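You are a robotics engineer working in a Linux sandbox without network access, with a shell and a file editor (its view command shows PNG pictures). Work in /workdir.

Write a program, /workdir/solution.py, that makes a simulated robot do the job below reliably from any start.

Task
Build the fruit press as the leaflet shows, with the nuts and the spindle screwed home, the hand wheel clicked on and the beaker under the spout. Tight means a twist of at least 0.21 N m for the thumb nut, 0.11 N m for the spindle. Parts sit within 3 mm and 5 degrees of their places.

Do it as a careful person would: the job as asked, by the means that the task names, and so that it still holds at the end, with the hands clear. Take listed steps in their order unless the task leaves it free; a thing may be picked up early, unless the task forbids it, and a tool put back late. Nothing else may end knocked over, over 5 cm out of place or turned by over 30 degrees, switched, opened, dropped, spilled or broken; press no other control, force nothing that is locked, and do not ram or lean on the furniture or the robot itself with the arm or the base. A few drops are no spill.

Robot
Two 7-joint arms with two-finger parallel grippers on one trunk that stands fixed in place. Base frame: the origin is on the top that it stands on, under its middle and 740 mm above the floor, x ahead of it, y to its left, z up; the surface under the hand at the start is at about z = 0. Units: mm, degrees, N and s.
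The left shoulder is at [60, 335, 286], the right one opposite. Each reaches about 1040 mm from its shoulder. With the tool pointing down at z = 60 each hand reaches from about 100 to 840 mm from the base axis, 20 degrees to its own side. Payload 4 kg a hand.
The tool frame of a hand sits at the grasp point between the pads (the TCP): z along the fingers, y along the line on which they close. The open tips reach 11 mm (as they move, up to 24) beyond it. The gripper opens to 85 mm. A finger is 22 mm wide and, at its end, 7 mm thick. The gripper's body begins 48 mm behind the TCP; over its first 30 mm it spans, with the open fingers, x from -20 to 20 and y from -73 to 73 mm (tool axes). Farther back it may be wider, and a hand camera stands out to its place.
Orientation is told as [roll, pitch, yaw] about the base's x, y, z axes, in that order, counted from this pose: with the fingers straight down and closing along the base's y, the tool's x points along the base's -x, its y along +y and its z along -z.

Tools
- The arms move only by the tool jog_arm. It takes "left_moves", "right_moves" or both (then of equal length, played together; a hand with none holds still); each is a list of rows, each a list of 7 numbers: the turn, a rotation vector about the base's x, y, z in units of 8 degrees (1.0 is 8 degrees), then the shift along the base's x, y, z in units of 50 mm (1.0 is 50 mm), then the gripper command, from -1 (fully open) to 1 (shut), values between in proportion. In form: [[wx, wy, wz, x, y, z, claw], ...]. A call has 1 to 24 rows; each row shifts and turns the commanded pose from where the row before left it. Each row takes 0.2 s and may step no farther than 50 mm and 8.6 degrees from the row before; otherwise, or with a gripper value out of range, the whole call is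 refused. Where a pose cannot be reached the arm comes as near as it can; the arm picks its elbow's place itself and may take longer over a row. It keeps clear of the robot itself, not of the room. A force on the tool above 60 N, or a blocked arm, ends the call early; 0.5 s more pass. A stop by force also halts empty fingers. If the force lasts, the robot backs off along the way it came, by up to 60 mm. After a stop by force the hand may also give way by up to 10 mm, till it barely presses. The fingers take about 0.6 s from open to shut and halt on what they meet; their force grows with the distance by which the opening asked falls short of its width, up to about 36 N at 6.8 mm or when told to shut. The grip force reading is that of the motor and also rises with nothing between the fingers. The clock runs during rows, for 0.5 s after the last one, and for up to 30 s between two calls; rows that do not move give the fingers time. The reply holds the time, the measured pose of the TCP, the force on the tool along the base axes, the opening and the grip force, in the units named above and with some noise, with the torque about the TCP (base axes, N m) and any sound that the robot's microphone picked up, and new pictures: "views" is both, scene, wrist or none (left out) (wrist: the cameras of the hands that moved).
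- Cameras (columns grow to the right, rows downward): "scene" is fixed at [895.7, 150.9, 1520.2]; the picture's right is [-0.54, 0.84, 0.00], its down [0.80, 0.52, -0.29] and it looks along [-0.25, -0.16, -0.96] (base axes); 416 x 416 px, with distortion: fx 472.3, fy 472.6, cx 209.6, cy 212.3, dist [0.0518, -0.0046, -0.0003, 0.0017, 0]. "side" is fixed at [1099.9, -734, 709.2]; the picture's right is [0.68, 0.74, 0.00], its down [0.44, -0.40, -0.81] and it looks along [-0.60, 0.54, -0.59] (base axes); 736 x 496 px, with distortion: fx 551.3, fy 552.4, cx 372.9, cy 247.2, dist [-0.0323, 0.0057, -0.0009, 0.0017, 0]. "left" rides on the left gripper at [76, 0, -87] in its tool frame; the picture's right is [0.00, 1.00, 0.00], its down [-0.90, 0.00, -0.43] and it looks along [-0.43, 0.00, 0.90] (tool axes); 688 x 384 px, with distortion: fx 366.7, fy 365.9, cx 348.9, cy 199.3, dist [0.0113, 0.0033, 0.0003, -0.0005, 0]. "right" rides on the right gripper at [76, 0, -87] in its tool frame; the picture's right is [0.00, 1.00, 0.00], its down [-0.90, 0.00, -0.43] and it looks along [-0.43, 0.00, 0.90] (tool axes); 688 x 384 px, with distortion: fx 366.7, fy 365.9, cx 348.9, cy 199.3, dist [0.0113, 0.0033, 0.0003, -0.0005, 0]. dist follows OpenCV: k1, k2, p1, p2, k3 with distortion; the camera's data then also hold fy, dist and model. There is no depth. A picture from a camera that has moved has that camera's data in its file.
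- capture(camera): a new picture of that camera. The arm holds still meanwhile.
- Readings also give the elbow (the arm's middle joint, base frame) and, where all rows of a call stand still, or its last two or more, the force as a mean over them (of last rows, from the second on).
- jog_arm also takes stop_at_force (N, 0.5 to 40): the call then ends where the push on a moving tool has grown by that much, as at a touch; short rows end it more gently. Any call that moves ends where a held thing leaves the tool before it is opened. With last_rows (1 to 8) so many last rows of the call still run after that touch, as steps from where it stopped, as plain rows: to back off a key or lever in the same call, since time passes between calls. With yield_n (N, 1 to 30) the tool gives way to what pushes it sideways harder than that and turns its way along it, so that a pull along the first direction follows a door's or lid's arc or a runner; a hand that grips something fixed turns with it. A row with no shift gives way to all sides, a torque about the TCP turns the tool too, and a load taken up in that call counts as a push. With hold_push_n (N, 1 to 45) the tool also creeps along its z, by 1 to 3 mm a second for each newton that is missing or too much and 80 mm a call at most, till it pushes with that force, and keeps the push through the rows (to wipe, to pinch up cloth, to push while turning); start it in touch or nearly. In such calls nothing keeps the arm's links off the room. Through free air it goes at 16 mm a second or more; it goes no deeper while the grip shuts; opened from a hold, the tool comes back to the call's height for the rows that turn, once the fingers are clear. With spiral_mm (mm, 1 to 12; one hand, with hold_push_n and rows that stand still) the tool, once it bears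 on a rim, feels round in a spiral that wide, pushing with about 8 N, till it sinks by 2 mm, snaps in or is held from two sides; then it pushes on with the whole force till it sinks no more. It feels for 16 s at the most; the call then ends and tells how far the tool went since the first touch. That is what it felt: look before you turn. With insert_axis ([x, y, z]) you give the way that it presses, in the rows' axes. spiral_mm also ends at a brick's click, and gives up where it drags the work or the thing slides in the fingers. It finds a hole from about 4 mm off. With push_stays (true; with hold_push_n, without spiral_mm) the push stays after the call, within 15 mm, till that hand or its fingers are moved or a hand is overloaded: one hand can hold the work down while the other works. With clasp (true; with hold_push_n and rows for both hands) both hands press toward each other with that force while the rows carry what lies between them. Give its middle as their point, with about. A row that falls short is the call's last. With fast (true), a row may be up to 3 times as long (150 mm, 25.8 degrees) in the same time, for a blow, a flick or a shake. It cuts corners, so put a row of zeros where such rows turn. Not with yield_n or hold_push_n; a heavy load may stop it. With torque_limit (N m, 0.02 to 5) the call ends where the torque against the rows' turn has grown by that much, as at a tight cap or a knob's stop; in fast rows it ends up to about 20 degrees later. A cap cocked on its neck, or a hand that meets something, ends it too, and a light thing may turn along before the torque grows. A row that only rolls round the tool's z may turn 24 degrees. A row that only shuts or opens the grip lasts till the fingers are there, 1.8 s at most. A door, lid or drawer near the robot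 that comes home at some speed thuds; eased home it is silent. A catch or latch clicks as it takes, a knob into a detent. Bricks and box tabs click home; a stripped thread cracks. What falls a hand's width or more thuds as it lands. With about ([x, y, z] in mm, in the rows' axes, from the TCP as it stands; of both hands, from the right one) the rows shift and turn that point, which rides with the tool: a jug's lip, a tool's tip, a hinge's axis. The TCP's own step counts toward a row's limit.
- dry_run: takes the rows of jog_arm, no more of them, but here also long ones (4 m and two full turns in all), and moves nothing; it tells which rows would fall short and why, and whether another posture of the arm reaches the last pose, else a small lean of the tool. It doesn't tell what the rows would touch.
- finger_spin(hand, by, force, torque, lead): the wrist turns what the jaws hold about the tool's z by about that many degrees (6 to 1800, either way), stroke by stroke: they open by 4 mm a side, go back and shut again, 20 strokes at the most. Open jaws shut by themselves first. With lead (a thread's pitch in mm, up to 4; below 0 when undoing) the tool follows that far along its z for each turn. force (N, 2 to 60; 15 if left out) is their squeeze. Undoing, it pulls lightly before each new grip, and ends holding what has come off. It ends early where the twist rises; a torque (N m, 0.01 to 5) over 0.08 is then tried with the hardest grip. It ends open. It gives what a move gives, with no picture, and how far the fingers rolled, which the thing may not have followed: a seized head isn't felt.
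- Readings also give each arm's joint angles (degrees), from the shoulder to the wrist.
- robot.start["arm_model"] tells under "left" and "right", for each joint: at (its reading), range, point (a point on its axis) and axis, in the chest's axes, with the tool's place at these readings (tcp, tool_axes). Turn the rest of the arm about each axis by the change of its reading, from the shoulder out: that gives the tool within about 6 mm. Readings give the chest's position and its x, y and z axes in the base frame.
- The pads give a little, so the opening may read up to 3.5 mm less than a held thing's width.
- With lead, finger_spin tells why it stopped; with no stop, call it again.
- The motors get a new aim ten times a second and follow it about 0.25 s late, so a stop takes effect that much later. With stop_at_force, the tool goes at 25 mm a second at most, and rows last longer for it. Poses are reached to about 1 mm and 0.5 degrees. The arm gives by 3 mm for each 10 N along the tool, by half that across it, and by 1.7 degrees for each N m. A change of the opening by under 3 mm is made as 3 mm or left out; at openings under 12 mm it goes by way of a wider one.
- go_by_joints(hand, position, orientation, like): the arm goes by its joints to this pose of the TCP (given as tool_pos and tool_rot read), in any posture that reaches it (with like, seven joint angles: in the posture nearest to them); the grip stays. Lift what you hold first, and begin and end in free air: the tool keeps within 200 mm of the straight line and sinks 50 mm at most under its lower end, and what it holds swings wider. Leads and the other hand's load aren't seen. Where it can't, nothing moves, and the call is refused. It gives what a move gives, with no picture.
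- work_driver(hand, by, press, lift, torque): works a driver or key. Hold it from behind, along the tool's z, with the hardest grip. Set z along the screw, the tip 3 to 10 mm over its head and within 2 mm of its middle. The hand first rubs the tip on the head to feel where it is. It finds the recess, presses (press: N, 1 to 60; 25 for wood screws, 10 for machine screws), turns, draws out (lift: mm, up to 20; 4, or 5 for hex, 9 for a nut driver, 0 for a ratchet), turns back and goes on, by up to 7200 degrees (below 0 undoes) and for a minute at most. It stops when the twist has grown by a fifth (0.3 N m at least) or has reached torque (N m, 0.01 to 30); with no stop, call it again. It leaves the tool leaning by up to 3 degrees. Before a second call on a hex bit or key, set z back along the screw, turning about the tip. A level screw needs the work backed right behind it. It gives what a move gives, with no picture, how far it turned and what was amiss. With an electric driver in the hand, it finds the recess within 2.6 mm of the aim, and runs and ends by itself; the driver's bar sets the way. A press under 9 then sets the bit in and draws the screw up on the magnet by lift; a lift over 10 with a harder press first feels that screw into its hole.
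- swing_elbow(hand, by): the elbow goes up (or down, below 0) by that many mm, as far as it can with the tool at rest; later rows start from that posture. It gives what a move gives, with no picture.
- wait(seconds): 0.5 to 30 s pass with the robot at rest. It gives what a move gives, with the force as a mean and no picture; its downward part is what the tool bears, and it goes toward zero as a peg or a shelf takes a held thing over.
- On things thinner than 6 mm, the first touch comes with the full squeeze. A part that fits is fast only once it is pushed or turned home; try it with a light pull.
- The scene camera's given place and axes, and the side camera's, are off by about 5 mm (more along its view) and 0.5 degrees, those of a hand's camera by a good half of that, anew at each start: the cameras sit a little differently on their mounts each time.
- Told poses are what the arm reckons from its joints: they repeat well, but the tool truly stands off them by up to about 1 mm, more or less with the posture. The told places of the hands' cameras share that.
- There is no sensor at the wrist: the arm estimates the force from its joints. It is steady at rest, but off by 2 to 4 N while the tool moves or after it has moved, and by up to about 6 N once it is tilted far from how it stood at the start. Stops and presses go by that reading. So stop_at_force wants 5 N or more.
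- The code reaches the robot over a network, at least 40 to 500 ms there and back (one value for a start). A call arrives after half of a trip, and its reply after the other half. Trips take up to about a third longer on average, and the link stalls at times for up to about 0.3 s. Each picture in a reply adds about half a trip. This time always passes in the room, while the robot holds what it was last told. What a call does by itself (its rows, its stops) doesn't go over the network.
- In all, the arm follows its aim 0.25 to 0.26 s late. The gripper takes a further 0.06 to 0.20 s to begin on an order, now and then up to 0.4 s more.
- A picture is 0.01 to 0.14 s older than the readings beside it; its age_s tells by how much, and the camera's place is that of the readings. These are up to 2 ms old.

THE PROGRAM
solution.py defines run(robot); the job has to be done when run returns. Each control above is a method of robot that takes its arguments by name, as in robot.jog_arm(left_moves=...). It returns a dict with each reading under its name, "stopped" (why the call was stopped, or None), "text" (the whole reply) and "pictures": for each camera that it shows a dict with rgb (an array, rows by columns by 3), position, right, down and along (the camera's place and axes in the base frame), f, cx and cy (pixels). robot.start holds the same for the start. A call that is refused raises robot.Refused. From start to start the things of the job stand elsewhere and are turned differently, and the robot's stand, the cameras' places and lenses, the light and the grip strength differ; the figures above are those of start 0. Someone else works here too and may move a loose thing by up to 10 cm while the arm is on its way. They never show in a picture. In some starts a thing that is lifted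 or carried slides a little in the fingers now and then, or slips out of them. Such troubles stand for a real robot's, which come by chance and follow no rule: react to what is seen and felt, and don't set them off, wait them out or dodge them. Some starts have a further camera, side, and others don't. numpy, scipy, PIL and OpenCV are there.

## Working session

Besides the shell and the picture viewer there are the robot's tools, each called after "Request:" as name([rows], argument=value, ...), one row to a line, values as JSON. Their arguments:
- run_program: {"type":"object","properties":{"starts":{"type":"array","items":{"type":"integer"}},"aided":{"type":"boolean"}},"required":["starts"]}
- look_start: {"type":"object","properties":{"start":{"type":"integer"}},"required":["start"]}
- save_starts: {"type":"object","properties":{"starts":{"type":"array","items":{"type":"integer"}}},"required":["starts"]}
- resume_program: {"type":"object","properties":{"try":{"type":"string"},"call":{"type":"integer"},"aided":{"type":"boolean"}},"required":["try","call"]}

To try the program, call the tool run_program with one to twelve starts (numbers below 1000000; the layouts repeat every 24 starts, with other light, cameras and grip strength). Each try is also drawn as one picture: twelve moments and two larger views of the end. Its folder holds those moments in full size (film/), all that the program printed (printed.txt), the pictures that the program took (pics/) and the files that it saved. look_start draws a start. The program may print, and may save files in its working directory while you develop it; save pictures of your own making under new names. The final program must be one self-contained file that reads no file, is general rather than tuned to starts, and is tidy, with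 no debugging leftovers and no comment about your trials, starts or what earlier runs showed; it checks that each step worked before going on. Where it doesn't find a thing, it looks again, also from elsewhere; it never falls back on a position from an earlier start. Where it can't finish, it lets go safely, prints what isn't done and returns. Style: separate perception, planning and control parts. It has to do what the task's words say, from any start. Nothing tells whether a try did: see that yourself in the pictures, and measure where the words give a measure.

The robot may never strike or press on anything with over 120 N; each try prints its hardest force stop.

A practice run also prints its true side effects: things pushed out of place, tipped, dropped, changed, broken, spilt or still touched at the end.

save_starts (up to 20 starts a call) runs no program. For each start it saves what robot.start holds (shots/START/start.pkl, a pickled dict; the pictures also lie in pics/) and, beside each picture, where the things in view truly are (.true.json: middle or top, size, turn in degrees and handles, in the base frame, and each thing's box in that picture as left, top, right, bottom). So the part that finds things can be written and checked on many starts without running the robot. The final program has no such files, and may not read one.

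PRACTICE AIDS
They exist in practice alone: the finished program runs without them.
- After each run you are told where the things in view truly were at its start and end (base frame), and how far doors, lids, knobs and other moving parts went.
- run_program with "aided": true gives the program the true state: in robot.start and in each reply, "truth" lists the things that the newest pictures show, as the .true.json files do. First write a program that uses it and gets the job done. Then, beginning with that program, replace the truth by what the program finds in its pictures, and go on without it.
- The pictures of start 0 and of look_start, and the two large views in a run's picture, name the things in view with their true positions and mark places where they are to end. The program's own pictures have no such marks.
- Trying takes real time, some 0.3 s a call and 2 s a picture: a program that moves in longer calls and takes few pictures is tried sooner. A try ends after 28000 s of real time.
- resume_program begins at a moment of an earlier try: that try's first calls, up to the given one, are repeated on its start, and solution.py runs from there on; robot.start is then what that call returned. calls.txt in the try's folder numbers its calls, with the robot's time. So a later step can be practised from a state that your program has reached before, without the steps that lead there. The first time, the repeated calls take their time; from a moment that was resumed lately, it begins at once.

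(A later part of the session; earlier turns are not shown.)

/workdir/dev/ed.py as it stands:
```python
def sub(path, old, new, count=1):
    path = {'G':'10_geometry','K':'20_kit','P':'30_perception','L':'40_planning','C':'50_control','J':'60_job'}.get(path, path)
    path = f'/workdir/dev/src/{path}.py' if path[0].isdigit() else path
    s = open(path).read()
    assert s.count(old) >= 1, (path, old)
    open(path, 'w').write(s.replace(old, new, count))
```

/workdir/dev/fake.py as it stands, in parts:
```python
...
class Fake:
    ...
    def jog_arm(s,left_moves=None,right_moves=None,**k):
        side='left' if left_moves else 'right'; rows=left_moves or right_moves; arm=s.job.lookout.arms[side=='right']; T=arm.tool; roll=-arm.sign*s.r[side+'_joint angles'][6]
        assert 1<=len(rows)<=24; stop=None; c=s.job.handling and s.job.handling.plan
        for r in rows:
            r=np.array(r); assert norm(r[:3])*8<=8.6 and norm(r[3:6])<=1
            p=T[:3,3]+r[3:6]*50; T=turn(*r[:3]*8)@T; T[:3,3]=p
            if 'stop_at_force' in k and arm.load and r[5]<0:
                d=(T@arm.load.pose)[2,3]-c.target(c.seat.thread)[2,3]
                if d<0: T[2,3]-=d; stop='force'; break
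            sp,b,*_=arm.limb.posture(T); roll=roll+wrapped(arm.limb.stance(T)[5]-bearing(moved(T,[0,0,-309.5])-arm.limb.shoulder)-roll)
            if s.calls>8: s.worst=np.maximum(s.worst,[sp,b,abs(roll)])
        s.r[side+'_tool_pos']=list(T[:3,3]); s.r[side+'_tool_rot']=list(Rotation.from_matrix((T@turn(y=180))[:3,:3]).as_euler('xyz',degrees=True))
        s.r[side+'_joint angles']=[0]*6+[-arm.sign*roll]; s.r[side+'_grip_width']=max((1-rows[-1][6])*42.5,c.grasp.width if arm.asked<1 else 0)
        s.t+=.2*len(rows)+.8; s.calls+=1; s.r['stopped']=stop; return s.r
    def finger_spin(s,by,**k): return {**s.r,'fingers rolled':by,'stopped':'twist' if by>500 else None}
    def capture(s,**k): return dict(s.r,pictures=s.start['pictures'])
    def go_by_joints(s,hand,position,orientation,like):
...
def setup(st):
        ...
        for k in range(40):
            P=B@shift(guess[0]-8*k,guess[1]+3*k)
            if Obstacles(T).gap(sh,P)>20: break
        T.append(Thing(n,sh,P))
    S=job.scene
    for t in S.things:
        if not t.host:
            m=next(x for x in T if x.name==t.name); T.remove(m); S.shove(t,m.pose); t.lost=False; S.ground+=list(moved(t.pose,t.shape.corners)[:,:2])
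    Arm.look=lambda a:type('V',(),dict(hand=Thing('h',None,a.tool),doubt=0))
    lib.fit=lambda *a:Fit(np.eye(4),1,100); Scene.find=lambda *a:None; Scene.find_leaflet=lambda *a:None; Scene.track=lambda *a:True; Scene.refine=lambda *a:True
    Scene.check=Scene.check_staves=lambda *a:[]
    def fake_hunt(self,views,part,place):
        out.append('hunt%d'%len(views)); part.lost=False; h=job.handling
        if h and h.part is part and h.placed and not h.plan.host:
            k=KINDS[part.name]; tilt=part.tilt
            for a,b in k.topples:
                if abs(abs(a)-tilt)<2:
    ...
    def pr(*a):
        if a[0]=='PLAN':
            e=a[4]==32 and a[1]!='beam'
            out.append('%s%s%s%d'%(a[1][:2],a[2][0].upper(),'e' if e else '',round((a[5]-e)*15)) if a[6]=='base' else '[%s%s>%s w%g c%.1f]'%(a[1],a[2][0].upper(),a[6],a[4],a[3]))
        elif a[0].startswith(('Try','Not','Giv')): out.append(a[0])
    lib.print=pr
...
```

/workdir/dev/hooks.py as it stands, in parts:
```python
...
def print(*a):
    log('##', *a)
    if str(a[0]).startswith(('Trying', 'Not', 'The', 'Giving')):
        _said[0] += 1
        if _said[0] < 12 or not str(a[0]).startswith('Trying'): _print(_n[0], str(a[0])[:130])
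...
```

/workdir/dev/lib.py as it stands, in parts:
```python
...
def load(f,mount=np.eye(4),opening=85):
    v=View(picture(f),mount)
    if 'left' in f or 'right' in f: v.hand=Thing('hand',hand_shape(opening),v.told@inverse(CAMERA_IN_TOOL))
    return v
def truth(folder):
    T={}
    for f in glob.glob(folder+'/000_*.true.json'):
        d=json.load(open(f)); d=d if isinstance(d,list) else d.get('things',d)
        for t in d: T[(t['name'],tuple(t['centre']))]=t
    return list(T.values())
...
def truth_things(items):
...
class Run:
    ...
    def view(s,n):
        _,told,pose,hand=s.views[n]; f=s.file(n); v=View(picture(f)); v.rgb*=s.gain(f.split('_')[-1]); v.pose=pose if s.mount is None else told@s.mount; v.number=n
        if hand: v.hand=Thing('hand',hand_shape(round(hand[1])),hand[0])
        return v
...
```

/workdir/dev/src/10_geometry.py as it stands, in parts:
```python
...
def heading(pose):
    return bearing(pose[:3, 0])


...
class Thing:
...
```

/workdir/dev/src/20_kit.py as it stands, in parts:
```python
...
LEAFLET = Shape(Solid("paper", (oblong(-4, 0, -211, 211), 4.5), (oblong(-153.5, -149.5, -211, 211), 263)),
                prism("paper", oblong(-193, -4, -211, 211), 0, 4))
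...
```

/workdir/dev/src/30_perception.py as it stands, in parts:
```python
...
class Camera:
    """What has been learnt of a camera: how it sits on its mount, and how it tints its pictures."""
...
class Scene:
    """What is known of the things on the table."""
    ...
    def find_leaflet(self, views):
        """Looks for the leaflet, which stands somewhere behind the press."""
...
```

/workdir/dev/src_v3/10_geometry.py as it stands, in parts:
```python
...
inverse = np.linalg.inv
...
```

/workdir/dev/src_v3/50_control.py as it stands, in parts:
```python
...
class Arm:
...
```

```bash
cd /workdir/dev; cat > e5.py <<'E'
from ed import sub
sub('P','''        found, start = max(zip(fits, starts), key=lambda pair: pair[0].weight)
        if found.support < need:
            return False
        part.pose = found.motion @ start
''','''        best = np.argmax([(found.support - (0.3 if swing else 0.2)) * found.extent for found, swing in zip(fits, swings)])
        if fits[best].support < need:
            return False
        part.pose = fits[best].motion @ starts[best]
''')
E
python3 e5.py; cat > t54.py <<'E'
from lib import *
import lib
out={}; lib.print=lambda *a:msg.append(a[1:3] if a[0]=='find' else a[1:])
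for st in range(int(sys.argv[1]),24,2):
    p=pickle.load(open(f'/workdir/shots/{st}/start.pkl','rb'))['pictures']; views=[Camera().view(p[c]) for c in ('scene','side') if c in p]; msg=[]
    S=Scene(); S.base.pose=[t for t in truth_things(truth(f'/workdir/shots/{st}/pics')) if t.name=='base'][0].pose; S.base.lost=False; S.find_leaflet(views)
    out[st]=S.fixtures[0].pose if S.fixtures else None; builtins.print(st,len(views),msg,S.fixtures and round(heading(inverse(S.base.pose)@out[st])),flush=True)
pickle.dump(out,open(f'/workdir/tmp/leaf{sys.argv[1]}.pkl','wb'))
E
export OMP_NUM_THREADS=1; (python3 t54.py 0 >/tmp/o1 & python3 t54.py 1 >/tmp/o2; wait); cat /tmp/o1 /tmp/o2
python3 - <<'E'
s=open('fake.py').read()
s=s.replace("    def capture(","    def swing_elbow(s,**k): return s.r\n    def capture(")
s=s.replace("    Arm.look=lambda","    LP=pickle.load(open(f'/workdir/tmp/leaf{st%2}.pkl','rb'))[st]; S.fixtures=[Thing('leaflet',LEAFLET,LP)] if LP is not None else []; Scene.track_leaflet=lambda *a:None\n    Arm.look=lambda")
s=s.replace("        elif a[0].startswith(('Try'","        elif a[0]=='DRAG': out.append('[DRAG%s]'%a[2][0].upper())\n        elif a[0].startswith(('Try'")
s=s.replace("if 'stop_at_force' in k and arm.load and r[5]<0:","if 'stop_at_force' in k and arm.asked==0 and not arm.load and r[5]<0 and len(rows)>8 and r is not None and T[2,3]<z0-40: stop='force'; break\n            if 'stop_at_force' in k and arm.load and r[5]<0:")
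s=s.replace("stop=None; c=","stop=None; z0=T[2,3]; c=")
s=s.replace("c.grasp.width if arm.asked<1 else 0","c.grasp.width if arm.asked<1 and c and (arm.load or not any(map(any,np.array(rows)[:,:6]))) else 0")
open('fake.py','w').write(s)
E
```

```text
0 2 [(np.float64(0.62), array([-217., -374.]))] -17
2 2 [(np.float64(0.55), array([-264., -186.]))] -16
4 2 [(np.float64(0.55), array([-208., -322.]))] -16
6 2 [(np.float64(0.77), array([-208., -206.]))] 5
8 2 [(np.float64(0.54), array([-163., -334.]))] -2
10 2 [(np.float64(0.82), array([-148., -232.]))] 15
12 2 [(np.float64(0.75), array([-206., -184.]))] 9
14 2 [(np.float64(0.71), array([-169., -205.]))] -7
16 2 [(np.float64(0.78), array([-258., -163.]))] 3
18 2 [(np.float64(0.79), array([ -99., -366.]))] 8
20 2 [(np.float64(0.67), array([-117., -246.]))] -4
22 2 [(np.float64(0.71), array([-188., -321.]))] -17
1 2 [(np.float64(0.76), array([-178., -141.]))] 11
3 2 [(np.float64(0.69), array([-255., -221.]))] -1
5 2 [(np.float64(0.79), array([-171., -224.]))] 5
7 2 [(np.float64(0.72), array([-139., -253.]))] 19
9 2 [(np.float64(0.61), array([-173., -171.]))] -6
11 2 [(np.float64(0.58), array([-151., -325.]))] 3
13 2 [(np.float64(0.6), array([-172., -314.]))] -5
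15 2 [(np.float64(0.71), array([-194., -297.]))] -15
17 2 [(np.float64(0.56), array([-225., -238.]))] 13
19 2 [(np.float64(0.74), array([-201., -279.]))] 2
21 2 [(np.float64(0.66), array([-240., -160.]))] -12
23 2 [(np.float64(0.73), array([-150., -389.]))] -8
```

```bash
cd /workdir/dev; ls; wc -l src/*; cat build.py; cat hooks.py
```

```text
base.py
build.py
e1.py
e2.py
e3.py
e4.py
e5.py
ed.py
ex1.py
ex2.py
ex3.py
ex4.py
ex5.py
ex6.py
ex7.py
ex8.py
fake.py
hooks.py
kin0.py
lg.sh
lib.py
lx.sh
mc.py
meas.py
mont.py
sh.sh
src
src_v1
src_v2
src_v3
t1.py
t10.py
t11.py
t12.py
t13.py
t14.py
t15.py
t16.py
t17.py
t18.py
t19.py
t2.py
t20.py
t21.py
t22.py
t23.py
t24.py
t25.py
t26.py
t27.py
t28.py
t29.py
t3.py
t30.py
t31.py
t4.py
t40.py
t41.py
t42.py
t43.py
t44.py
t45.py
t46.py
t47.py
t48.py
t49.py
t5.py
t50.py
t51.py
t51b.py
t52.py
t53.py
t54.py
t6.py
t7.py
t8.py
t9.py
   282 src/10_geometry.py
   226 src/20_kit.py
   765 src/30_perception.py
   523 src/40_planning.py
   203 src/50_control.py
   447 src/60_job.py
  2446 total
"""build.py [final] [stop=N] [resume=RUN:CALL] [extra.py ...]"""
import glob,sys,pickle,base64
parts=[open(f).read().rstrip('\n') for f in sorted(glob.glob('/workdir/dev/src/[0-9]*.py'))]
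if 'final' not in sys.argv:
    parts.append(open('/workdir/dev/hooks.py').read())
    for a in sys.argv[1:]:
        if a.startswith('stop='): parts.append('STOP_AFTER='+a[5:])
        elif a.startswith('resume='):
            r,c=a[7:].split(':'); s=pickle.load(open(glob.glob(f'/workdir/runs/{r}*/dump.pkl')[0],'rb'))['states'][int(c)]
            parts.append('RESUME=(%s,%r)'%(c,base64.b64encode(pickle.dumps(s))))
        else: parts.append(open(a).read())
open('/workdir/solution.py','w').write('\n\n\n'.join(parts)+'\n')
compile(open('/workdir/solution.py').read(),'s','exec')
# ---- development hooks
import pickle, base64, traceback, time as _time
np.set_printoptions(suppress=True, precision=1, linewidth=200)
RESUME = None
STOP_AFTER = 99
_log = open('log.txt', 'w'); _n = [0]; _records = []; _print = print; _truth = {}; _last = {}; _hunts = []; _said = [0]
def log(*a):
    _print(*a, file=_log); _log.flush()
def print(*a):
    log('##', *a)
    if str(a[0]).startswith(('Trying', 'Not', 'The', 'Giving')):
        _said[0] += 1
        if _said[0] < 12 or not str(a[0]).startswith('Trying'): _print(_n[0], str(a[0])[:130])
def _note_truth(r):
    T = r.get('truth') or []
    _truth[_n[0]] = T
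    for t in T:
        key = (t['name'], tuple(t['centre']), t.get('yaw'), t.get('tilt'))
        if not any(k[0] == key[0] and np.abs(np.subtract(k[1], key[1])).max() <= 1 and abs((k[3] or 0) - (key[3] or 0)) <= 1 and abs(k[2] - key[2]) <= 2 for k in _last):
            if _n[0]: log('   TRUE', t['name'], t['centre'], 'yaw', t.get('yaw'), 'tilt', t.get('tilt'))
            _last[key] = 1
_call = Link.call
def _hook_call(self, control, **kw):
    r = _call(self, control, **kw); _n[0] += 1
    side = kw.get('hand') or ('left' if 'left_moves' in kw else 'right' if 'right_moves' in kw else None)
    opt = {k: v for k, v in kw.items() if not k.endswith('moves') and k != 'hand'}
    if side:
        rows = kw.get(side + '_moves', [])
        extra = [l for l in r['text'].splitlines() if not l.startswith(('left_', 'right_', 'time_s', 'chest', 'truth', 'stopped')) and 'joints allow' not in l]
        stop = (r['stopped'] or '').split(';')[0].replace('the force on the tool changed by as much as was asked', 'force').replace('stopped in row ', 'STOP').replace(f' ({side} hand)', '')
        log(f"{_n[0]} t{r['time_s']:.0f} {side[0]} {control[:3]}{len(rows)} {opt or ''} p{r[side+'_tool_pos']} r{r[side+'_tool_rot']} F{r[side+'_contact_force']} w{r[side+'_grip_width']}", stop, ' | '.join(extra)[:300], 'J', *np.round(r[side+'_joint angles']).astype(int))
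    else: log(_n[0], control, opt)
    if r.get('pictures'): _note_truth(r)
    return r
Link.call = _hook_call
_vinit = View.__init__
def _hook_view(self, picture, *a, **k):
    _vinit(self, picture, *a, **k); self.number = _n[0]
View.__init__ = _hook_view
_names = {id(v): k for k, v in list(globals().items()) if isinstance(v, Shape)}
def _pack(t): return (t.name, _names.get(id(t.shape)), t.pose.copy())
def _packv(views): return [(v.number, v.told, v.pose, None if v.hand is None else (v.hand.pose, 2 * v.hand.shape.solids[-3].rings[0, 0, 1])) for v in views]
_fit = fit; _quiet = [0]
def fit(views, things, others, frame, spread, *a, **k):
    r = _fit(views, things, others, frame, spread, *a, **k)
    if _quiet[0]: return r
    d = inverse(frame) @ r.motion @ frame
    rv = Rotation.from_matrix(d[:3, :3]).as_rotvec(degrees=True)
    P = r.motion @ things[0].pose
    log(f"   fit#{len(_records)} v{views[0].number} {things[0].name}x{len(things)} sup {r.support:.2f} ext {r.extent:.0f} d{d[:3,3]} {rv} -> {P[:3,3]} {heading(P):.1f} mid{moved(P, things[0].shape.middle)}")
    _records.append(dict(views=_packv(views), things=[_pack(t) for t in things], others=[_pack(t) for t in others], frame=frame, spread=spread, motion=r.motion.copy(), support=r.support))
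    return r
_hunt = hunt
def hunt(views, part, colours, known, place, guesses):
    _quiet[0] = 1; r = _hunt(views, part, colours, known, place, guesses); _quiet[0] = 0
    _hunts.append(dict(views=_packv(views), part=_pack(part), colours=colours.astype(np.float16), known=[_pack(t) for t in known], place=np.array(place), guesses=guesses, result=r))
    log(f'   hunt#{len(_hunts) - 1}'); return r
_cal = calibrate
def calibrate(*a):
    r = _cal(*a)
    if r: log('   MOUNT', np.round(r[0][:3, 3], 2).tolist(), np.round(Rotation.from_matrix(r[0][:3, :3]).as_rotvec(degrees=True), 2).tolist(), np.round(r[1][:2, 3], 2).tolist())
    return r
_lose = Scene.lose
def _hook_lose(self, t): log('   LOSE', t.name, t.middle); _lose(self, t)
Scene.lose = _hook_lose
def _state(job):
    S = job.scene; T = S.things; ix = {t: i for i, t in enumerate(T)}; h = job.handling if job.busy else None; A = job.lookout.arms
    return dict(things=[(t.name, t.pose.copy(), ix.get(t.host), t.lift, t.lost, t.sought, t.built and STEPS.index(t.built)) for t in T],
                fixtures=[t.pose for t in S.fixtures], ground=np.array(S.ground, np.float16),
                colours={k: [c[::max(1, len(c) // 150)].astype(np.uint8) for c in v] for k, v in S.colours.items()},
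                active=A.index(job.lookout.active) if job.lookout.active else None,
                arms=[(a.camera.mount, a.asked, a.yaw, a.aim.copy(), None if a.load is None else a.load.pose.copy(), list(a.limb.shunned)) for a in A],
                handling=h and (A.index(h.arm), ix[h.part], dict(vars(h.grasp)), ix.get(h.plan.host), dict(vars(h.seat)), h.plan.pick, h.placed))
def _restore(job, s):
    S = job.scene; T = S.things; A = job.lookout.arms
    for t, (n, p, h, l, lost, sought, b) in zip(T, s['things']):
        t.pose, t.host, t.lift, t.lost, t.sought, t.built = p, None if h is None else T[h], l, lost, sought, None if b is None else STEPS[b]
    S.fixtures = [Thing('leaflet', LEAFLET, p) for p in s['fixtures']]; S.ground = list(s['ground'].astype(float))
    S.colours.update({k: [c.astype(np.float32) for c in v] for k, v in s['colours'].items()})
    job.lookout.active = None if s['active'] is None else A[s['active']]
    if s['handling']:
        a, p, g, h, seat, pick, placed = s['handling']
        job.handling = Handling(A[a], S, Transfer(0, A[a].limb, T[p], Grasp(**g), None if h is None else T[h], Seat(**seat), pick))
        job.handling.under_way, job.handling.placed = True, placed
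    for a, (m, k, y, aim, load, sh) in zip(A, s['arms']):
        a.camera.mount, a.asked, a.yaw, a.aim, a.limb.shunned = m, k, y, aim, sh
        if load is not None: a.load = job.handling.part.at(load)
_states = {}; _job = []
def _save(): pickle.dump(dict(records=_records, states=_states, truth=_truth, hunts=_hunts), open('dump.pkl', 'wb'))
_advance = Job.advance
def _hook_advance(self):
    _states.setdefault(_n[0], _state(self)); _save()
    done = len(STEPS) - len(self.scene.open_steps()); m = self.scene.missing()
    log(f'==== step {done} {self.scene.open_steps()[0].name}', 'EMPTY' if self.busy else f'SEARCH {m.name} {m.sought}' if m else 'TRANSFER', f'at call {_n[0]} cpu {_time.process_time():.0f}')
    if done >= STOP_AFTER: raise SystemExit
    return _advance(self)
Job.advance = _hook_advance
def run(robot):
    job = Job(robot); t = _time.time(); _note_truth(robot.start); _job.append(job)
    log('wall', _time.strftime('%H:%M:%S'), 'cameras', list(robot.start.get('pictures', {})))
    if RESUME:
        _n[0] = RESUME[0]; _restore(job, pickle.loads(base64.b64decode(RESUME[1]))); Lookout.begin = lambda self: None
    try: job.run()
    except SystemExit: pass
    except Exception: log(traceback.format_exc()); _print(traceback.format_exc()[-400:])
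    _print('built', len(STEPS) - len(job.scene.open_steps()), 'calls', _n[0], 'real', round(_time.time() - t), 'cpu', round(_time.process_time()))
    log('wall', _time.strftime('%H:%M:%S'))
    _states.setdefault(_n[0], _state(job)); _save()
```

```bash
cd /workdir/dev; cat src/10_geometry* src/20_kit*
```

```text
"""Builds the fruit press that the leaflet shows.

The file has six parts: geometry, the kit, perception, planning, control and the job.
Lengths are in mm, angles in degrees and forces in N. A pose is a 4 x 4 matrix.
"""
from collections import Counter, defaultdict
from contextlib import suppress
from dataclasses import dataclass, replace
from functools import cached_property, lru_cache
from itertools import islice, product, takewhile

import cv2
import numpy as np
from scipy.ndimage import gaussian_filter
from scipy.optimize import least_squares
from scipy.spatial import ConvexHull, cKDTree
from scipy.spatial.transform import Rotation


# ======================================================================================
# Geometry
# ======================================================================================

inverse = np.linalg.inv
norm = np.linalg.norm
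UP, DOWN = np.array([0.0, 0.0, 1.0]), np.array([0.0, 0.0, -1.0])


def shift(x=0.0, y=0.0, z=0.0):
    pose = np.eye(4)
    pose[:3, 3] = x, y, z
    return pose


def turn(x=0.0, y=0.0, z=0.0):
    """The pose that turns by a rotation vector."""
    pose = np.eye(4)
    pose[:3, :3] = Rotation.from_rotvec([x, y, z], degrees=True).as_matrix()
    return pose


def nudge(amounts):
    """The pose made of three shifts and a rotation vector."""
    return shift(*amounts[:3]) @ turn(*amounts[3:])


def moved(pose, points):
    return np.asarray(points) @ pose[:3, :3].T + pose[:3, 3]


def step_between(start, end):
    """The shift and the rotation vector, in the outer axes, that lead from one pose to another."""
    rotation = Rotation.from_matrix(end[:3, :3] @ start[:3, :3].T)
    return end[:3, 3] - start[:3, 3], rotation.as_rotvec(degrees=True)


def blend(start, end, share):
    offset, rotation = step_between(start, end)
    pose = turn(*rotation * share) @ start
    pose[:3, 3] = start[:3, 3] + offset * share
    return pose


def bearing(vector):
    return np.degrees(np.arctan2(vector[1], vector[0]))


def heading(pose):
    return bearing(pose[:3, 0])


def angle_between(a, b):
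    return np.degrees(np.arctan2(norm(np.cross(a, b)), np.dot(a, b)))


def wrapped(angle, period=360.0):
    return (angle + period / 2) % period - period / 2


def unit(vectors):
    return vectors / np.maximum(norm(vectors, axis=-1, keepdims=True), 1e-9)


def ramp(values, zero, one):
    return np.clip((values - zero) / (one - zero), 0.0, 1.0)


def disc(radius, x=0.0, y=0.0, sides=24):
    angles = (np.arange(sides) + 0.5) * 2 * np.pi / sides
    corner = radius * 3 / (2 + np.cos(np.pi / sides))
    return np.c_[x + corner * np.cos(angles), y + corner * np.sin(angles)]


def oblong(x0, x1, y0, y1):
    return np.array([[x0, y0], [x1, y0], [x1, y1], [x0, y1]], float)


def spun(outline, angle):
    return outline @ turn(z=angle)[:2, :2].T


def along_lines(starts, ends, step, short=0.0):
    """Evenly spaced points on straight lines, with the direction and the length each stands for.

    A short line is taken for a piece of an arc and gets its middle only.
    """
    lengths = norm(ends - starts, axis=1)
    counts = np.where(lengths > max(short, step), np.round(lengths / step), 1).astype(int)
    line = np.repeat(np.arange(len(starts)), counts)
    share = np.concatenate([(np.arange(n) + 0.5) / n for n in counts])
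    spans = (ends - starts)[line]
    return starts[line] + spans * share[:, None], unit(spans), (lengths / counts)[line]


class Solid:
    """A convex body lofted through (outline, height) levels, less the holes cut into it."""

    def __init__(self, material, *levels, holes=()):
        self.material = material
        self.holes = holes
        self.rings = np.array([np.c_[outline, np.full(len(outline), z)] for outline, z in levels])
        corners = self.rings.reshape(-1, 3)
        planes = np.unique(ConvexHull(corners).equations.round(5), axis=0)
        self.normals, self.offsets = planes[:, :3], planes[:, 3]
        self.middle = (corners.min(0) + corners.max(0)) / 2
        self.radius = norm(corners - self.middle, axis=1).max()

    def distance(self, points):
        """About how far points lie outside the body; negative inside."""
        distance = (points @ self.normals.T + self.offsets).max(1)
        for hole in self.holes:
            sides = np.abs(hole.normals[:, 2]) < 0.99
            heights = hole.rings[:, 0, 2]
            within = (points[:, 2] > heights.min() - 1e-3) & (points[:, 2] < heights.max() + 1e-3)
            room = -(points @ hole.normals[sides].T + hole.offsets[sides]).max(1)
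            distance = np.where(within, np.maximum(distance, room), distance)
        return distance

    def _span(self, origin, directions):
        rates = directions @ self.normals.T
        rates[np.abs(rates) < 1e-9] = 1e-9
        depths = -(self.normals @ origin + self.offsets) / rates
        entries, exits = np.where(rates < 0, depths, -np.inf), np.where(rates > 0, depths, np.inf)
        return (entries.max(1), exits.min(1),
                self.normals[entries.argmax(1)], self.normals[exits.argmin(1)])

    def cast(self, origin, directions):
        """How far along each ray the body begins (infinite for a miss), and its normal there."""
        depth, end, normal, _ = self._span(origin, directions)
        for hole in self.holes:
            enter, leave, _, wall = hole._span(origin, directions)
            through = (enter < depth + 1e-2) & (leave > depth)
            depth = np.where(through, leave, depth)
            normal = np.where(through[:, None], -wall, normal)
        return np.where((depth < end - 1e-2) & (depth > 0), depth, np.inf), normal

    def lines(self):
        """Starts and ends of the edges of the body and of its holes."""
        starts = [self.rings.reshape(-1, 3), self.rings[:-1].reshape(-1, 3)]
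        ends = [np.roll(self.rings, -1, axis=1).reshape(-1, 3), self.rings[1:].reshape(-1, 3)]
        for hole in self.holes:
            first, last = hole.lines()
            starts.append(first)
            ends.append(last)
        return np.vstack(starts), np.vstack(ends)

    def skin(self, step):
        """Points all over the surface."""
        rings = [along_lines(ring, np.roll(ring, -1, axis=0), step)[0] for ring in self.rings]
        for lower, upper in zip(self.rings, self.rings[1:]):
            count = int(np.ceil((upper[0, 2] - lower[0, 2]) / step))
            for share in np.arange(1, count) / count:
                ring = lower + (upper - lower) * share
                rings.append(along_lines(ring, np.roll(ring, -1, axis=0), step)[0])
        for ring in self.rings[[0, -1]]:
            xs, ys = (np.arange(low + step / 2, high, step)
                      for low, high in zip(ring.min(0)[:2], ring.max(0)[:2]))
            rings.append(np.array([[x, y, ring[0, 2]] for x in xs for y in ys]).reshape(-1, 3))
        points = np.vstack(rings + [hole.skin(step) for hole in self.holes])
        return points[np.abs(self.distance(points)) < 0.01]


def prism(material, outline, bottom, top, holes=()):
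    return Solid(material, (outline, bottom), (outline, top), holes=holes)


def bore(outline, bottom, top):
    return prism(None, outline, bottom, top)


class Shape:
    """The solids that make up one rigid thing."""

    def __init__(self, *solids):
        self.solids = solids

    def distance(self, points):
        return np.min([solid.distance(points) for solid in self.solids], axis=0)

    @cached_property
    def edges(self):
        starts, ends = (np.vstack(part) for part in zip(*(s.lines() for s in self.solids)))
        return along_lines(starts, ends, 2.5, 8.6)

    @cached_property
    def skin(self):
        points = np.vstack([solid.skin(4.0) for solid in self.solids])
        return points[self.distance(points) > -0.01]

    @cached_property
    def corners(self):
        points = np.vstack([solid.rings.reshape(-1, 3) for solid in self.solids])
        return points[ConvexHull(points).vertices]

    @cached_property
    def middle(self):
        return (self.corners.min(0) + self.corners.max(0)) / 2

    @cached_property
    def size(self):
        return np.ptp(self.corners, axis=0)

    @cached_property
    def radius(self):
        return norm(self.corners - self.middle, axis=1).max()

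    def normals(self, points):
        return unit(np.transpose([self.distance(points + step) - self.distance(points - step) for step in np.eye(3) / 2]))

    def lying(self, tilt):
        """The pose in which it touches the table, tilted about its y, with its middle over the origin."""
        pose = turn(y=tilt) @ shift(*-self.middle)
        return shift(z=-moved(pose, self.corners)[:, 2].min()) @ pose

    def flipped(self, pose, axis):
        return pose @ shift(*self.middle) @ turn(*180 * np.eye(3)[axis]) @ shift(*-self.middle)

    def unlike(self, pose, other):
        """How far its surface at one pose stands out of its body at another."""
        return self.distance(moved(inverse(other) @ pose, self.skin[::5])).max()


@dataclass(eq=False)
class Thing:
    name: str
    shape: Shape
    pose: np.ndarray
    host: "Thing" = None    # what it stands in, if it is not on the table
    lift: float = 30.0      # how far it has to go straight up to be free
    built: "Seat" = None    # the leaflet's place for it, once it sits there
    lost: bool = False
    sought: bool = False    # since it was lost

    @property
    def tilt(self):
        return angle_between(self.pose[:3, 2], UP)

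    @property
    def fallen(self):
        return self.tilt > 6

    @property
    def middle(self):
        return moved(self.pose, self.shape.middle)

    @property
    def skin(self):
        return moved(self.pose, self.shape.skin)

    def distance(self, points):
        return self.shape.distance(moved(inverse(self.pose), points))

    def at(self, pose):
        return replace(self, pose=pose)


def frame_of(host):
    return host.pose if host else np.eye(4)


def carried(motion, things):
    return [thing.at(motion @ thing.pose) for thing in things]
# ======================================================================================
# The kit: the shapes of the parts and of the hand, and where the leaflet puts each part.
# A part's frame lies in the middle of its underside, z up. The base's x points to the spout.
# ======================================================================================

PLATE_TOP, SLOT_RADIUS, TENON = 90.0, 51.0, 14.0
ROD_OFFSET, ROD_TOP, STUD_TOP, BEAM_TOP = 102.0, 215.0, 246.0, 235.0
TONGUE_TOP = 12.0


def base_shape():
    slots = [bore(spun(oblong(45.3, 56.7, -12.7, 12.7), 45 * k), 88.5, 89.5) for k in range(8)]
    solids = [
        prism("enamel", oblong(-69.9, 69.9, -119.7, 119.7), 3, 8.5),
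        prism("enamel", oblong(69.9, 137.8, -35.7, 35.7), 3, 8.5),
        prism("enamel", disc(78.1, sides=48), 68, 88, [bore(disc(74, sides=48), 76, 88)]),
        prism("enamel", oblong(76, 101, -11, 11), 66, 82, [bore(oblong(70, 101, -7, 7), 74, 82)]),
        prism("enamel", disc(64.2, sides=48), 74, 88.5),
        prism("steel", disc(64.2, sides=48), 88.5, 89.5, slots),
    ]
    for y in (-ROD_OFFSET, ROD_OFFSET):
        post = oblong(-17, 17, y - 13.4, y + 13.4)
        solids += [
            Solid("enamel", (oblong(-55.5, 55.5, y - 13.4, y + 13.4), 8.5), (post, 52)),
            prism("enamel", post, 52, 87),
            prism("enamel", oblong(-14, 14, 0.8 * y - 8, 0.8 * y + 8), 60, 78),
            prism("steel", disc(7.95, 0, y), 87, ROD_TOP - 0.5),
            prism("steel", disc(3.9, 0, y, 16), ROD_TOP - 0.5, STUD_TOP - 2),
        ]
    return Shape(*solids)


def stave_shape():
    """A stave's round face looks along its x."""
    def section(radius):
        ys = np.linspace(-15.8, 15.8, 7)
        return np.vstack([np.c_[np.sqrt(radius ** 2 - ys ** 2) - SLOT_RADIUS, ys], [[-8.1, 15.8], [-8.1, -15.8]]])
    return Shape(prism("wood", oblong(-5, 5, -11.8, 11.8), 0, TENON),
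                 prism("wood", section(58.9), TENON, 34), prism("wood", section(55.9), 34, 78),
                 Solid("wood", (section(52.9), 78), (section(52.9), 99.8), (section(51), 101.8)))


def hoop_shape(material, inner, outer, height):
    ring = prism(material, disc(outer, sides=48), 0, height, [bore(disc(inner, sides=48), 0, height)])
    lug = oblong(outer - 1, outer + 20.4, -5.6, 5.6)
    return Shape(ring, *(prism(material, spun(lug, angle), 0.5, 14.7) for angle in (0, 180)))


def knob(material, radius, bottom, top, bevel, x=0.0, y=0.0, sides=24):
    """A round body with a bevelled upper rim."""
    return Solid(material, *((disc(r, x, y, sides), z) for r, z in
                             ((radius, bottom), (radius, top - bevel), (radius - bevel, top))))


def wheel_shape():
    lobes = [knob("black", 10.9, 18.8, 29, 2.4, *spun(np.array([17.9, 0]), 60 * k), 18) for k in range(6)]
    return Shape(prism("black", disc(12), 0, 18.8), knob("black", 25.4, 18.8, 29, 2.4), *lobes)


BASE = base_shape()
STAVE = stave_shape()
BLACK_HOOP = hoop_shape("black", 56.9, 61.3, 15.2)
BRASS_HOOP = hoop_shape("brass", 54.1, 58.2, 15.9)
PLUNGER = Shape(prism("wood", disc(41.7, sides=36), 0, 11.3), prism("wood", disc(13), 11.3, 96),
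                knob("steel", 13.4, 96, 102, 1))
BEAM = Shape(prism("red", oblong(-15.8, 15.8, -116.7, 116.7), 0.3, 19.7,
                   [bore(disc(8.3), 0.3, 19.7)] + [bore(disc(4.4, 0, y, 16), 0.3, 19.7) for y in (-102, 102)]))
NUT = Shape(prism("brass", disc(8.5), 0, 13.6), knob("brass", 14.55, 13.6, 24, 1.6))
SPINDLE = Shape(prism("steel", disc(7.3), 0.5, 43), knob("steel", 13.85, 43, 69.2, 1.2),
                knob("steel", 5, 69.2, 83.3, 1.5, sides=16))
WHEEL = wheel_shape()
BEAKER = Shape(Solid("brass", (disc(20.5), 0), (disc(23.7), 47.3),
                     holes=[Solid(None, (disc(19), 3), (disc(21.9), 47.3))]))
RACK = Shape(prism("pale", oblong(-45, 45, -105, 105), 0, 19,
                   [bore(oblong(x - 6, x + 6, -105, 105), 6, 19) for x in (-28, 28)]))
BLOCK = Shape(prism("pale", oblong(-30, 30, -30, 30), 0, 47.3, [bore(disc(8.5), 4.3, 47.3)]))
LEAFLET = Shape(Solid("paper", (oblong(-4, 0, -211, 211), 4.5), (oblong(-153.5, -149.5, -211, 211), 263)),
                prism("paper", oblong(-193, -4, -211, 211), 0, 4))


def tip_reach(opening):
    """How far the finger tips reach beyond the tool's frame."""
    return 24.5 - 13.5 * (opening / 85) ** 2


@lru_cache(maxsize=None)
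def hand_shape(opening):
    """The gripper with its camera and wrist, in the tool's frame."""
    half, tip = opening / 2, tip_reach(opening)
    solids = [
        prism("hand", oblong(-20, 20, -42, 42), -100, -48),
        prism("hand", disc(38, sides=12), -150, -100),
        prism("hand", oblong(-55, -20, -17, 17), -120, -80),
        prism("hand", oblong(-45, 88, -50, 50), -215, -150),
        prism("hand", disc(48, sides=12), -350, -215),
        prism("camera", oblong(30, 96, -45, 45), -150, -79),
    ]
    for side in (-1, 1):
        def across(x, inner, outer):
            return oblong(-x, x, *sorted([side * inner, side * outer]))
        knuckle = max(62.0, half + 31)
        solids += [
            Solid("hand", (across(11, half, half + 13), tip - 38), (across(11, half, half + 7), tip)),
            Solid("hand", (across(20, 12, knuckle), -66), (across(20, half + 2, half + 33), tip - 46),
                  (across(14, half + 6, half + 15), tip - 32)),
            Solid("hand", (across(20, 12, 42), -82), (across(20, 12, knuckle), -66)),
        ]
    return Shape(*solids)


FINGERS_DOWN = np.diag([1.0, -1.0, -1.0, 1.0])
CAMERA_IN_TOOL = shift(76, 0, -86) @ turn(y=-25.5) @ turn(z=90)


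@dataclass(frozen=True, eq=False)
class Grasp:
    tool: np.ndarray        # the tool's pose in the part's frame
    point: tuple            # where the pads press, in the part's frame
    width: float
    spare: float            # how much wider the fingers stand before and after
    cost: float
    play: tuple             # how far the part may lie off, in the six freedoms of the tool
    back: np.ndarray        # the way by which the hand comes and goes, in the part's frame


def grasps(point, bearings, width, bite, spare, leans=(0,), cost=0.0, play=(1.5, 0.4, 2.5, 0.3, 0.6, 0.0), back=UP):
    """Grasps from above with the tips reaching `bite` past a point, leaning about the closing line."""
    return [Grasp(shift(*point) @ turn(z=angle) @ turn(y=lean) @ FINGERS_DOWN @ shift(z=bite - tip_reach(width)),
                  point, width, spare, cost + abs(lean) / 15, play, unit(back))
            for angle, lean in product(bearings, leans)]


def both_ways(*leans):
    return (0, *leans, *(-lean for lean in leans))


@dataclass(frozen=True)
class Handle:
    """A straight stretch of a part by which it can be pinched however it lies."""
    start: tuple
    end: tuple
    width: float
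    across: tuple = None    # the line on which the fingers close; None if the stretch is round


def shaft(bottom, top, width):
    return Handle((0, 0, bottom), (0, 0, top), width)


@dataclass(frozen=True, eq=False)
class Kind:
    shape: Shape
    period: float           # the turn after which it looks the same; 0 if it is round
    grasps: list = ()       # by which it is brought to its place
    handles: list = ()
    tilts: tuple = (0,)     # the turns about its y under which it lies still on the table
    topples: tuple = ()     # further tilts at which it may be let go, each with the one that it falls to
    look: float = 70.0      # how far back from the grasp the hand looks at it
    reversible: bool = False    # whether it is the same upside down


def hoop_kind(shape, wall, thickness):
    lug = wall + thickness / 2
    rim = [turn(z=angle)[:3, 0] for angle in (45, 90, 135, 225, 270, 315)]
    return Kind(shape, 180, grasps((-lug - 14.7, 0, 10), (0,), 12, 6, 14, (-6, -12), play=(2, 0.4, 3, 0.5, 4, 0.6)),
                [Handle((side * (lug + 4), 0, 7.6), (side * (lug + 20), 0, 7.6), 12, (0, 1, 0)) for side in (-1, 1)]
                + [Handle(out * wall + UP, out * wall + 14 * UP, thickness, out) for out in rim],
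                look=130, reversible=True)


STAVE_PLAY = 4, 0.4, 2.5, 0.4, 4, 0.6
KINDS = {
    "base": Kind(BASE, 360),
    "rack": Kind(RACK, 360),
    "block": Kind(BLOCK, 90),
    "stave": Kind(STAVE, 360, grasps((-3, 0, 92), (90, -90), 10, 10, 10, both_ways(6, 12, 16), 0, STAVE_PLAY)
                  + grasps((-3.5, 0, 91), (0, 180), 32, 9, 7, both_ways(10, 20, 30, 38), 1, STAVE_PLAY),
                  [Handle((-2, 0, 18), (-4, 0, 99), 32, (0, 1, 0)), Handle((-3.1, 0, 80), (-3.1, 0, 99), 10, (1, 0, 0)),
                   Handle((-1.6, 0, 36), (-1.6, 0, 76), 13, (1, 0, 0))], (94, -90), look=65),
    "black hoop": hoop_kind(BLACK_HOOP, 59.1, 4.4),
    "brass hoop": hoop_kind(BRASS_HOOP, 56.2, 4.1),
    "plunger": Kind(PLUNGER, 0, grasps((0, 0, 88), (0,), 26, 10, 12, both_ways(10, 20, 30)),
                    [shaft(25, 100, 26)], (0, 108)),
    "beam": Kind(BEAM, 180, grasps((0, 0, 12), (90,), 32, 6, 14, both_ways(8, 16, 24), play=(3, 0.4, 2.5, 0.3, 2, 0.5)),
                 [Handle((0, -70, 10), (0, 70, 10), 32, (1, 0, 0))]
                 + [Handle((x, -70, 10), (x, 70, 10), 19.5, (0, 0, 1)) for x in (-11, 11)],
                 topples=((45, 0), (-45, 0)), look=150, reversible=True),
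    "nut": Kind(NUT, 0, grasps((0, 0, 18), (0,), 29.5, 12, 12), [shaft(14, 23, 29.5), shaft(0.5, 13, 17)],
                (0, 66, 90, 180)),
    "spindle": Kind(SPINDLE, 0, grasps((0, 0, 56), (0,), 28, 8, 12), [shaft(44, 68, 28), shaft(70, 82, 10)], (83, 90)),
    "wheel": Kind(WHEEL, 60, grasps((0, 0, 22), (0,), 57.5, 13, 14, play=(1.5, 0.4, 2.5, 0.3, 0.6, 2)),
                  [shaft(19, 27.5, 57.5), shaft(0.5, 18, 24)], (0, 48, 180), ((78, 48),)),
    "beaker": Kind(BEAKER, 0, grasps((4, 0, 37), (0,), 45, 10, 12, (13, 17, 21, 25), back=(0.7, 0, 1)),
                   [shaft(12, 42, 44)], (0, 86, 180)),
}


@dataclass(frozen=True, eq=False)
class Seat:
    name: str               # of the part that belongs there
    pose: np.ndarray        # in the frame of its host
    entry: float            # how far above the seat the part first meets its host
    hover: float            # and how far above it the part is checked before it goes down
    period: float = 0.0     # the turn after which it takes the part as well, if that is not the part's own
    aside: float = 0.0      # from how far along the host's x it is slid in
    pitch: float = 0.0      # of its thread
    thread: float = 0.0     # the length that is screwed in
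    torque: float = 0.0     # asked for at the end, in N m
    clicks: bool = False


HOLDERS = {"rack": [Seat("stave", shift(x, y, 6), 13, 32, 180) for x in (-28, 28) for y in (-78, -26, 26, 78)],
           "block": [Seat("spindle", shift(z=4.3), 43, 55)]}
STEPS = [
    *(Seat("stave", turn(z=45 * k) @ shift(SLOT_RADIUS, 0, PLATE_TOP - TENON), TENON, 114)
      for k in (6, 2, 0, 4, 1, 7, 3, 5)),
    Seat("black hoop", shift(z=110), 70, 100),
    Seat("brass hoop", shift(z=154), 26, 55),
    Seat("plunger", shift(z=PLATE_TOP), 90, 115),
    Seat("beam", shift(z=ROD_TOP), 31, 65),
    *(Seat("nut", shift(0, y, BEAM_TOP), 11, 45, pitch=1.25, thread=7.5, torque=0.7)
      for y in (-ROD_OFFSET, ROD_OFFSET)),
    Seat("spindle", shift(z=BEAM_TOP - 43), 43, 75, pitch=1.5, thread=9, torque=0.4),
    Seat("wheel", shift(z=BEAM_TOP + 26) @ turn(z=30), 15, 60, clicks=True),
    Seat("beaker", shift(107, 0, TONGUE_TOP), 0, 25, aside=24),
]
```

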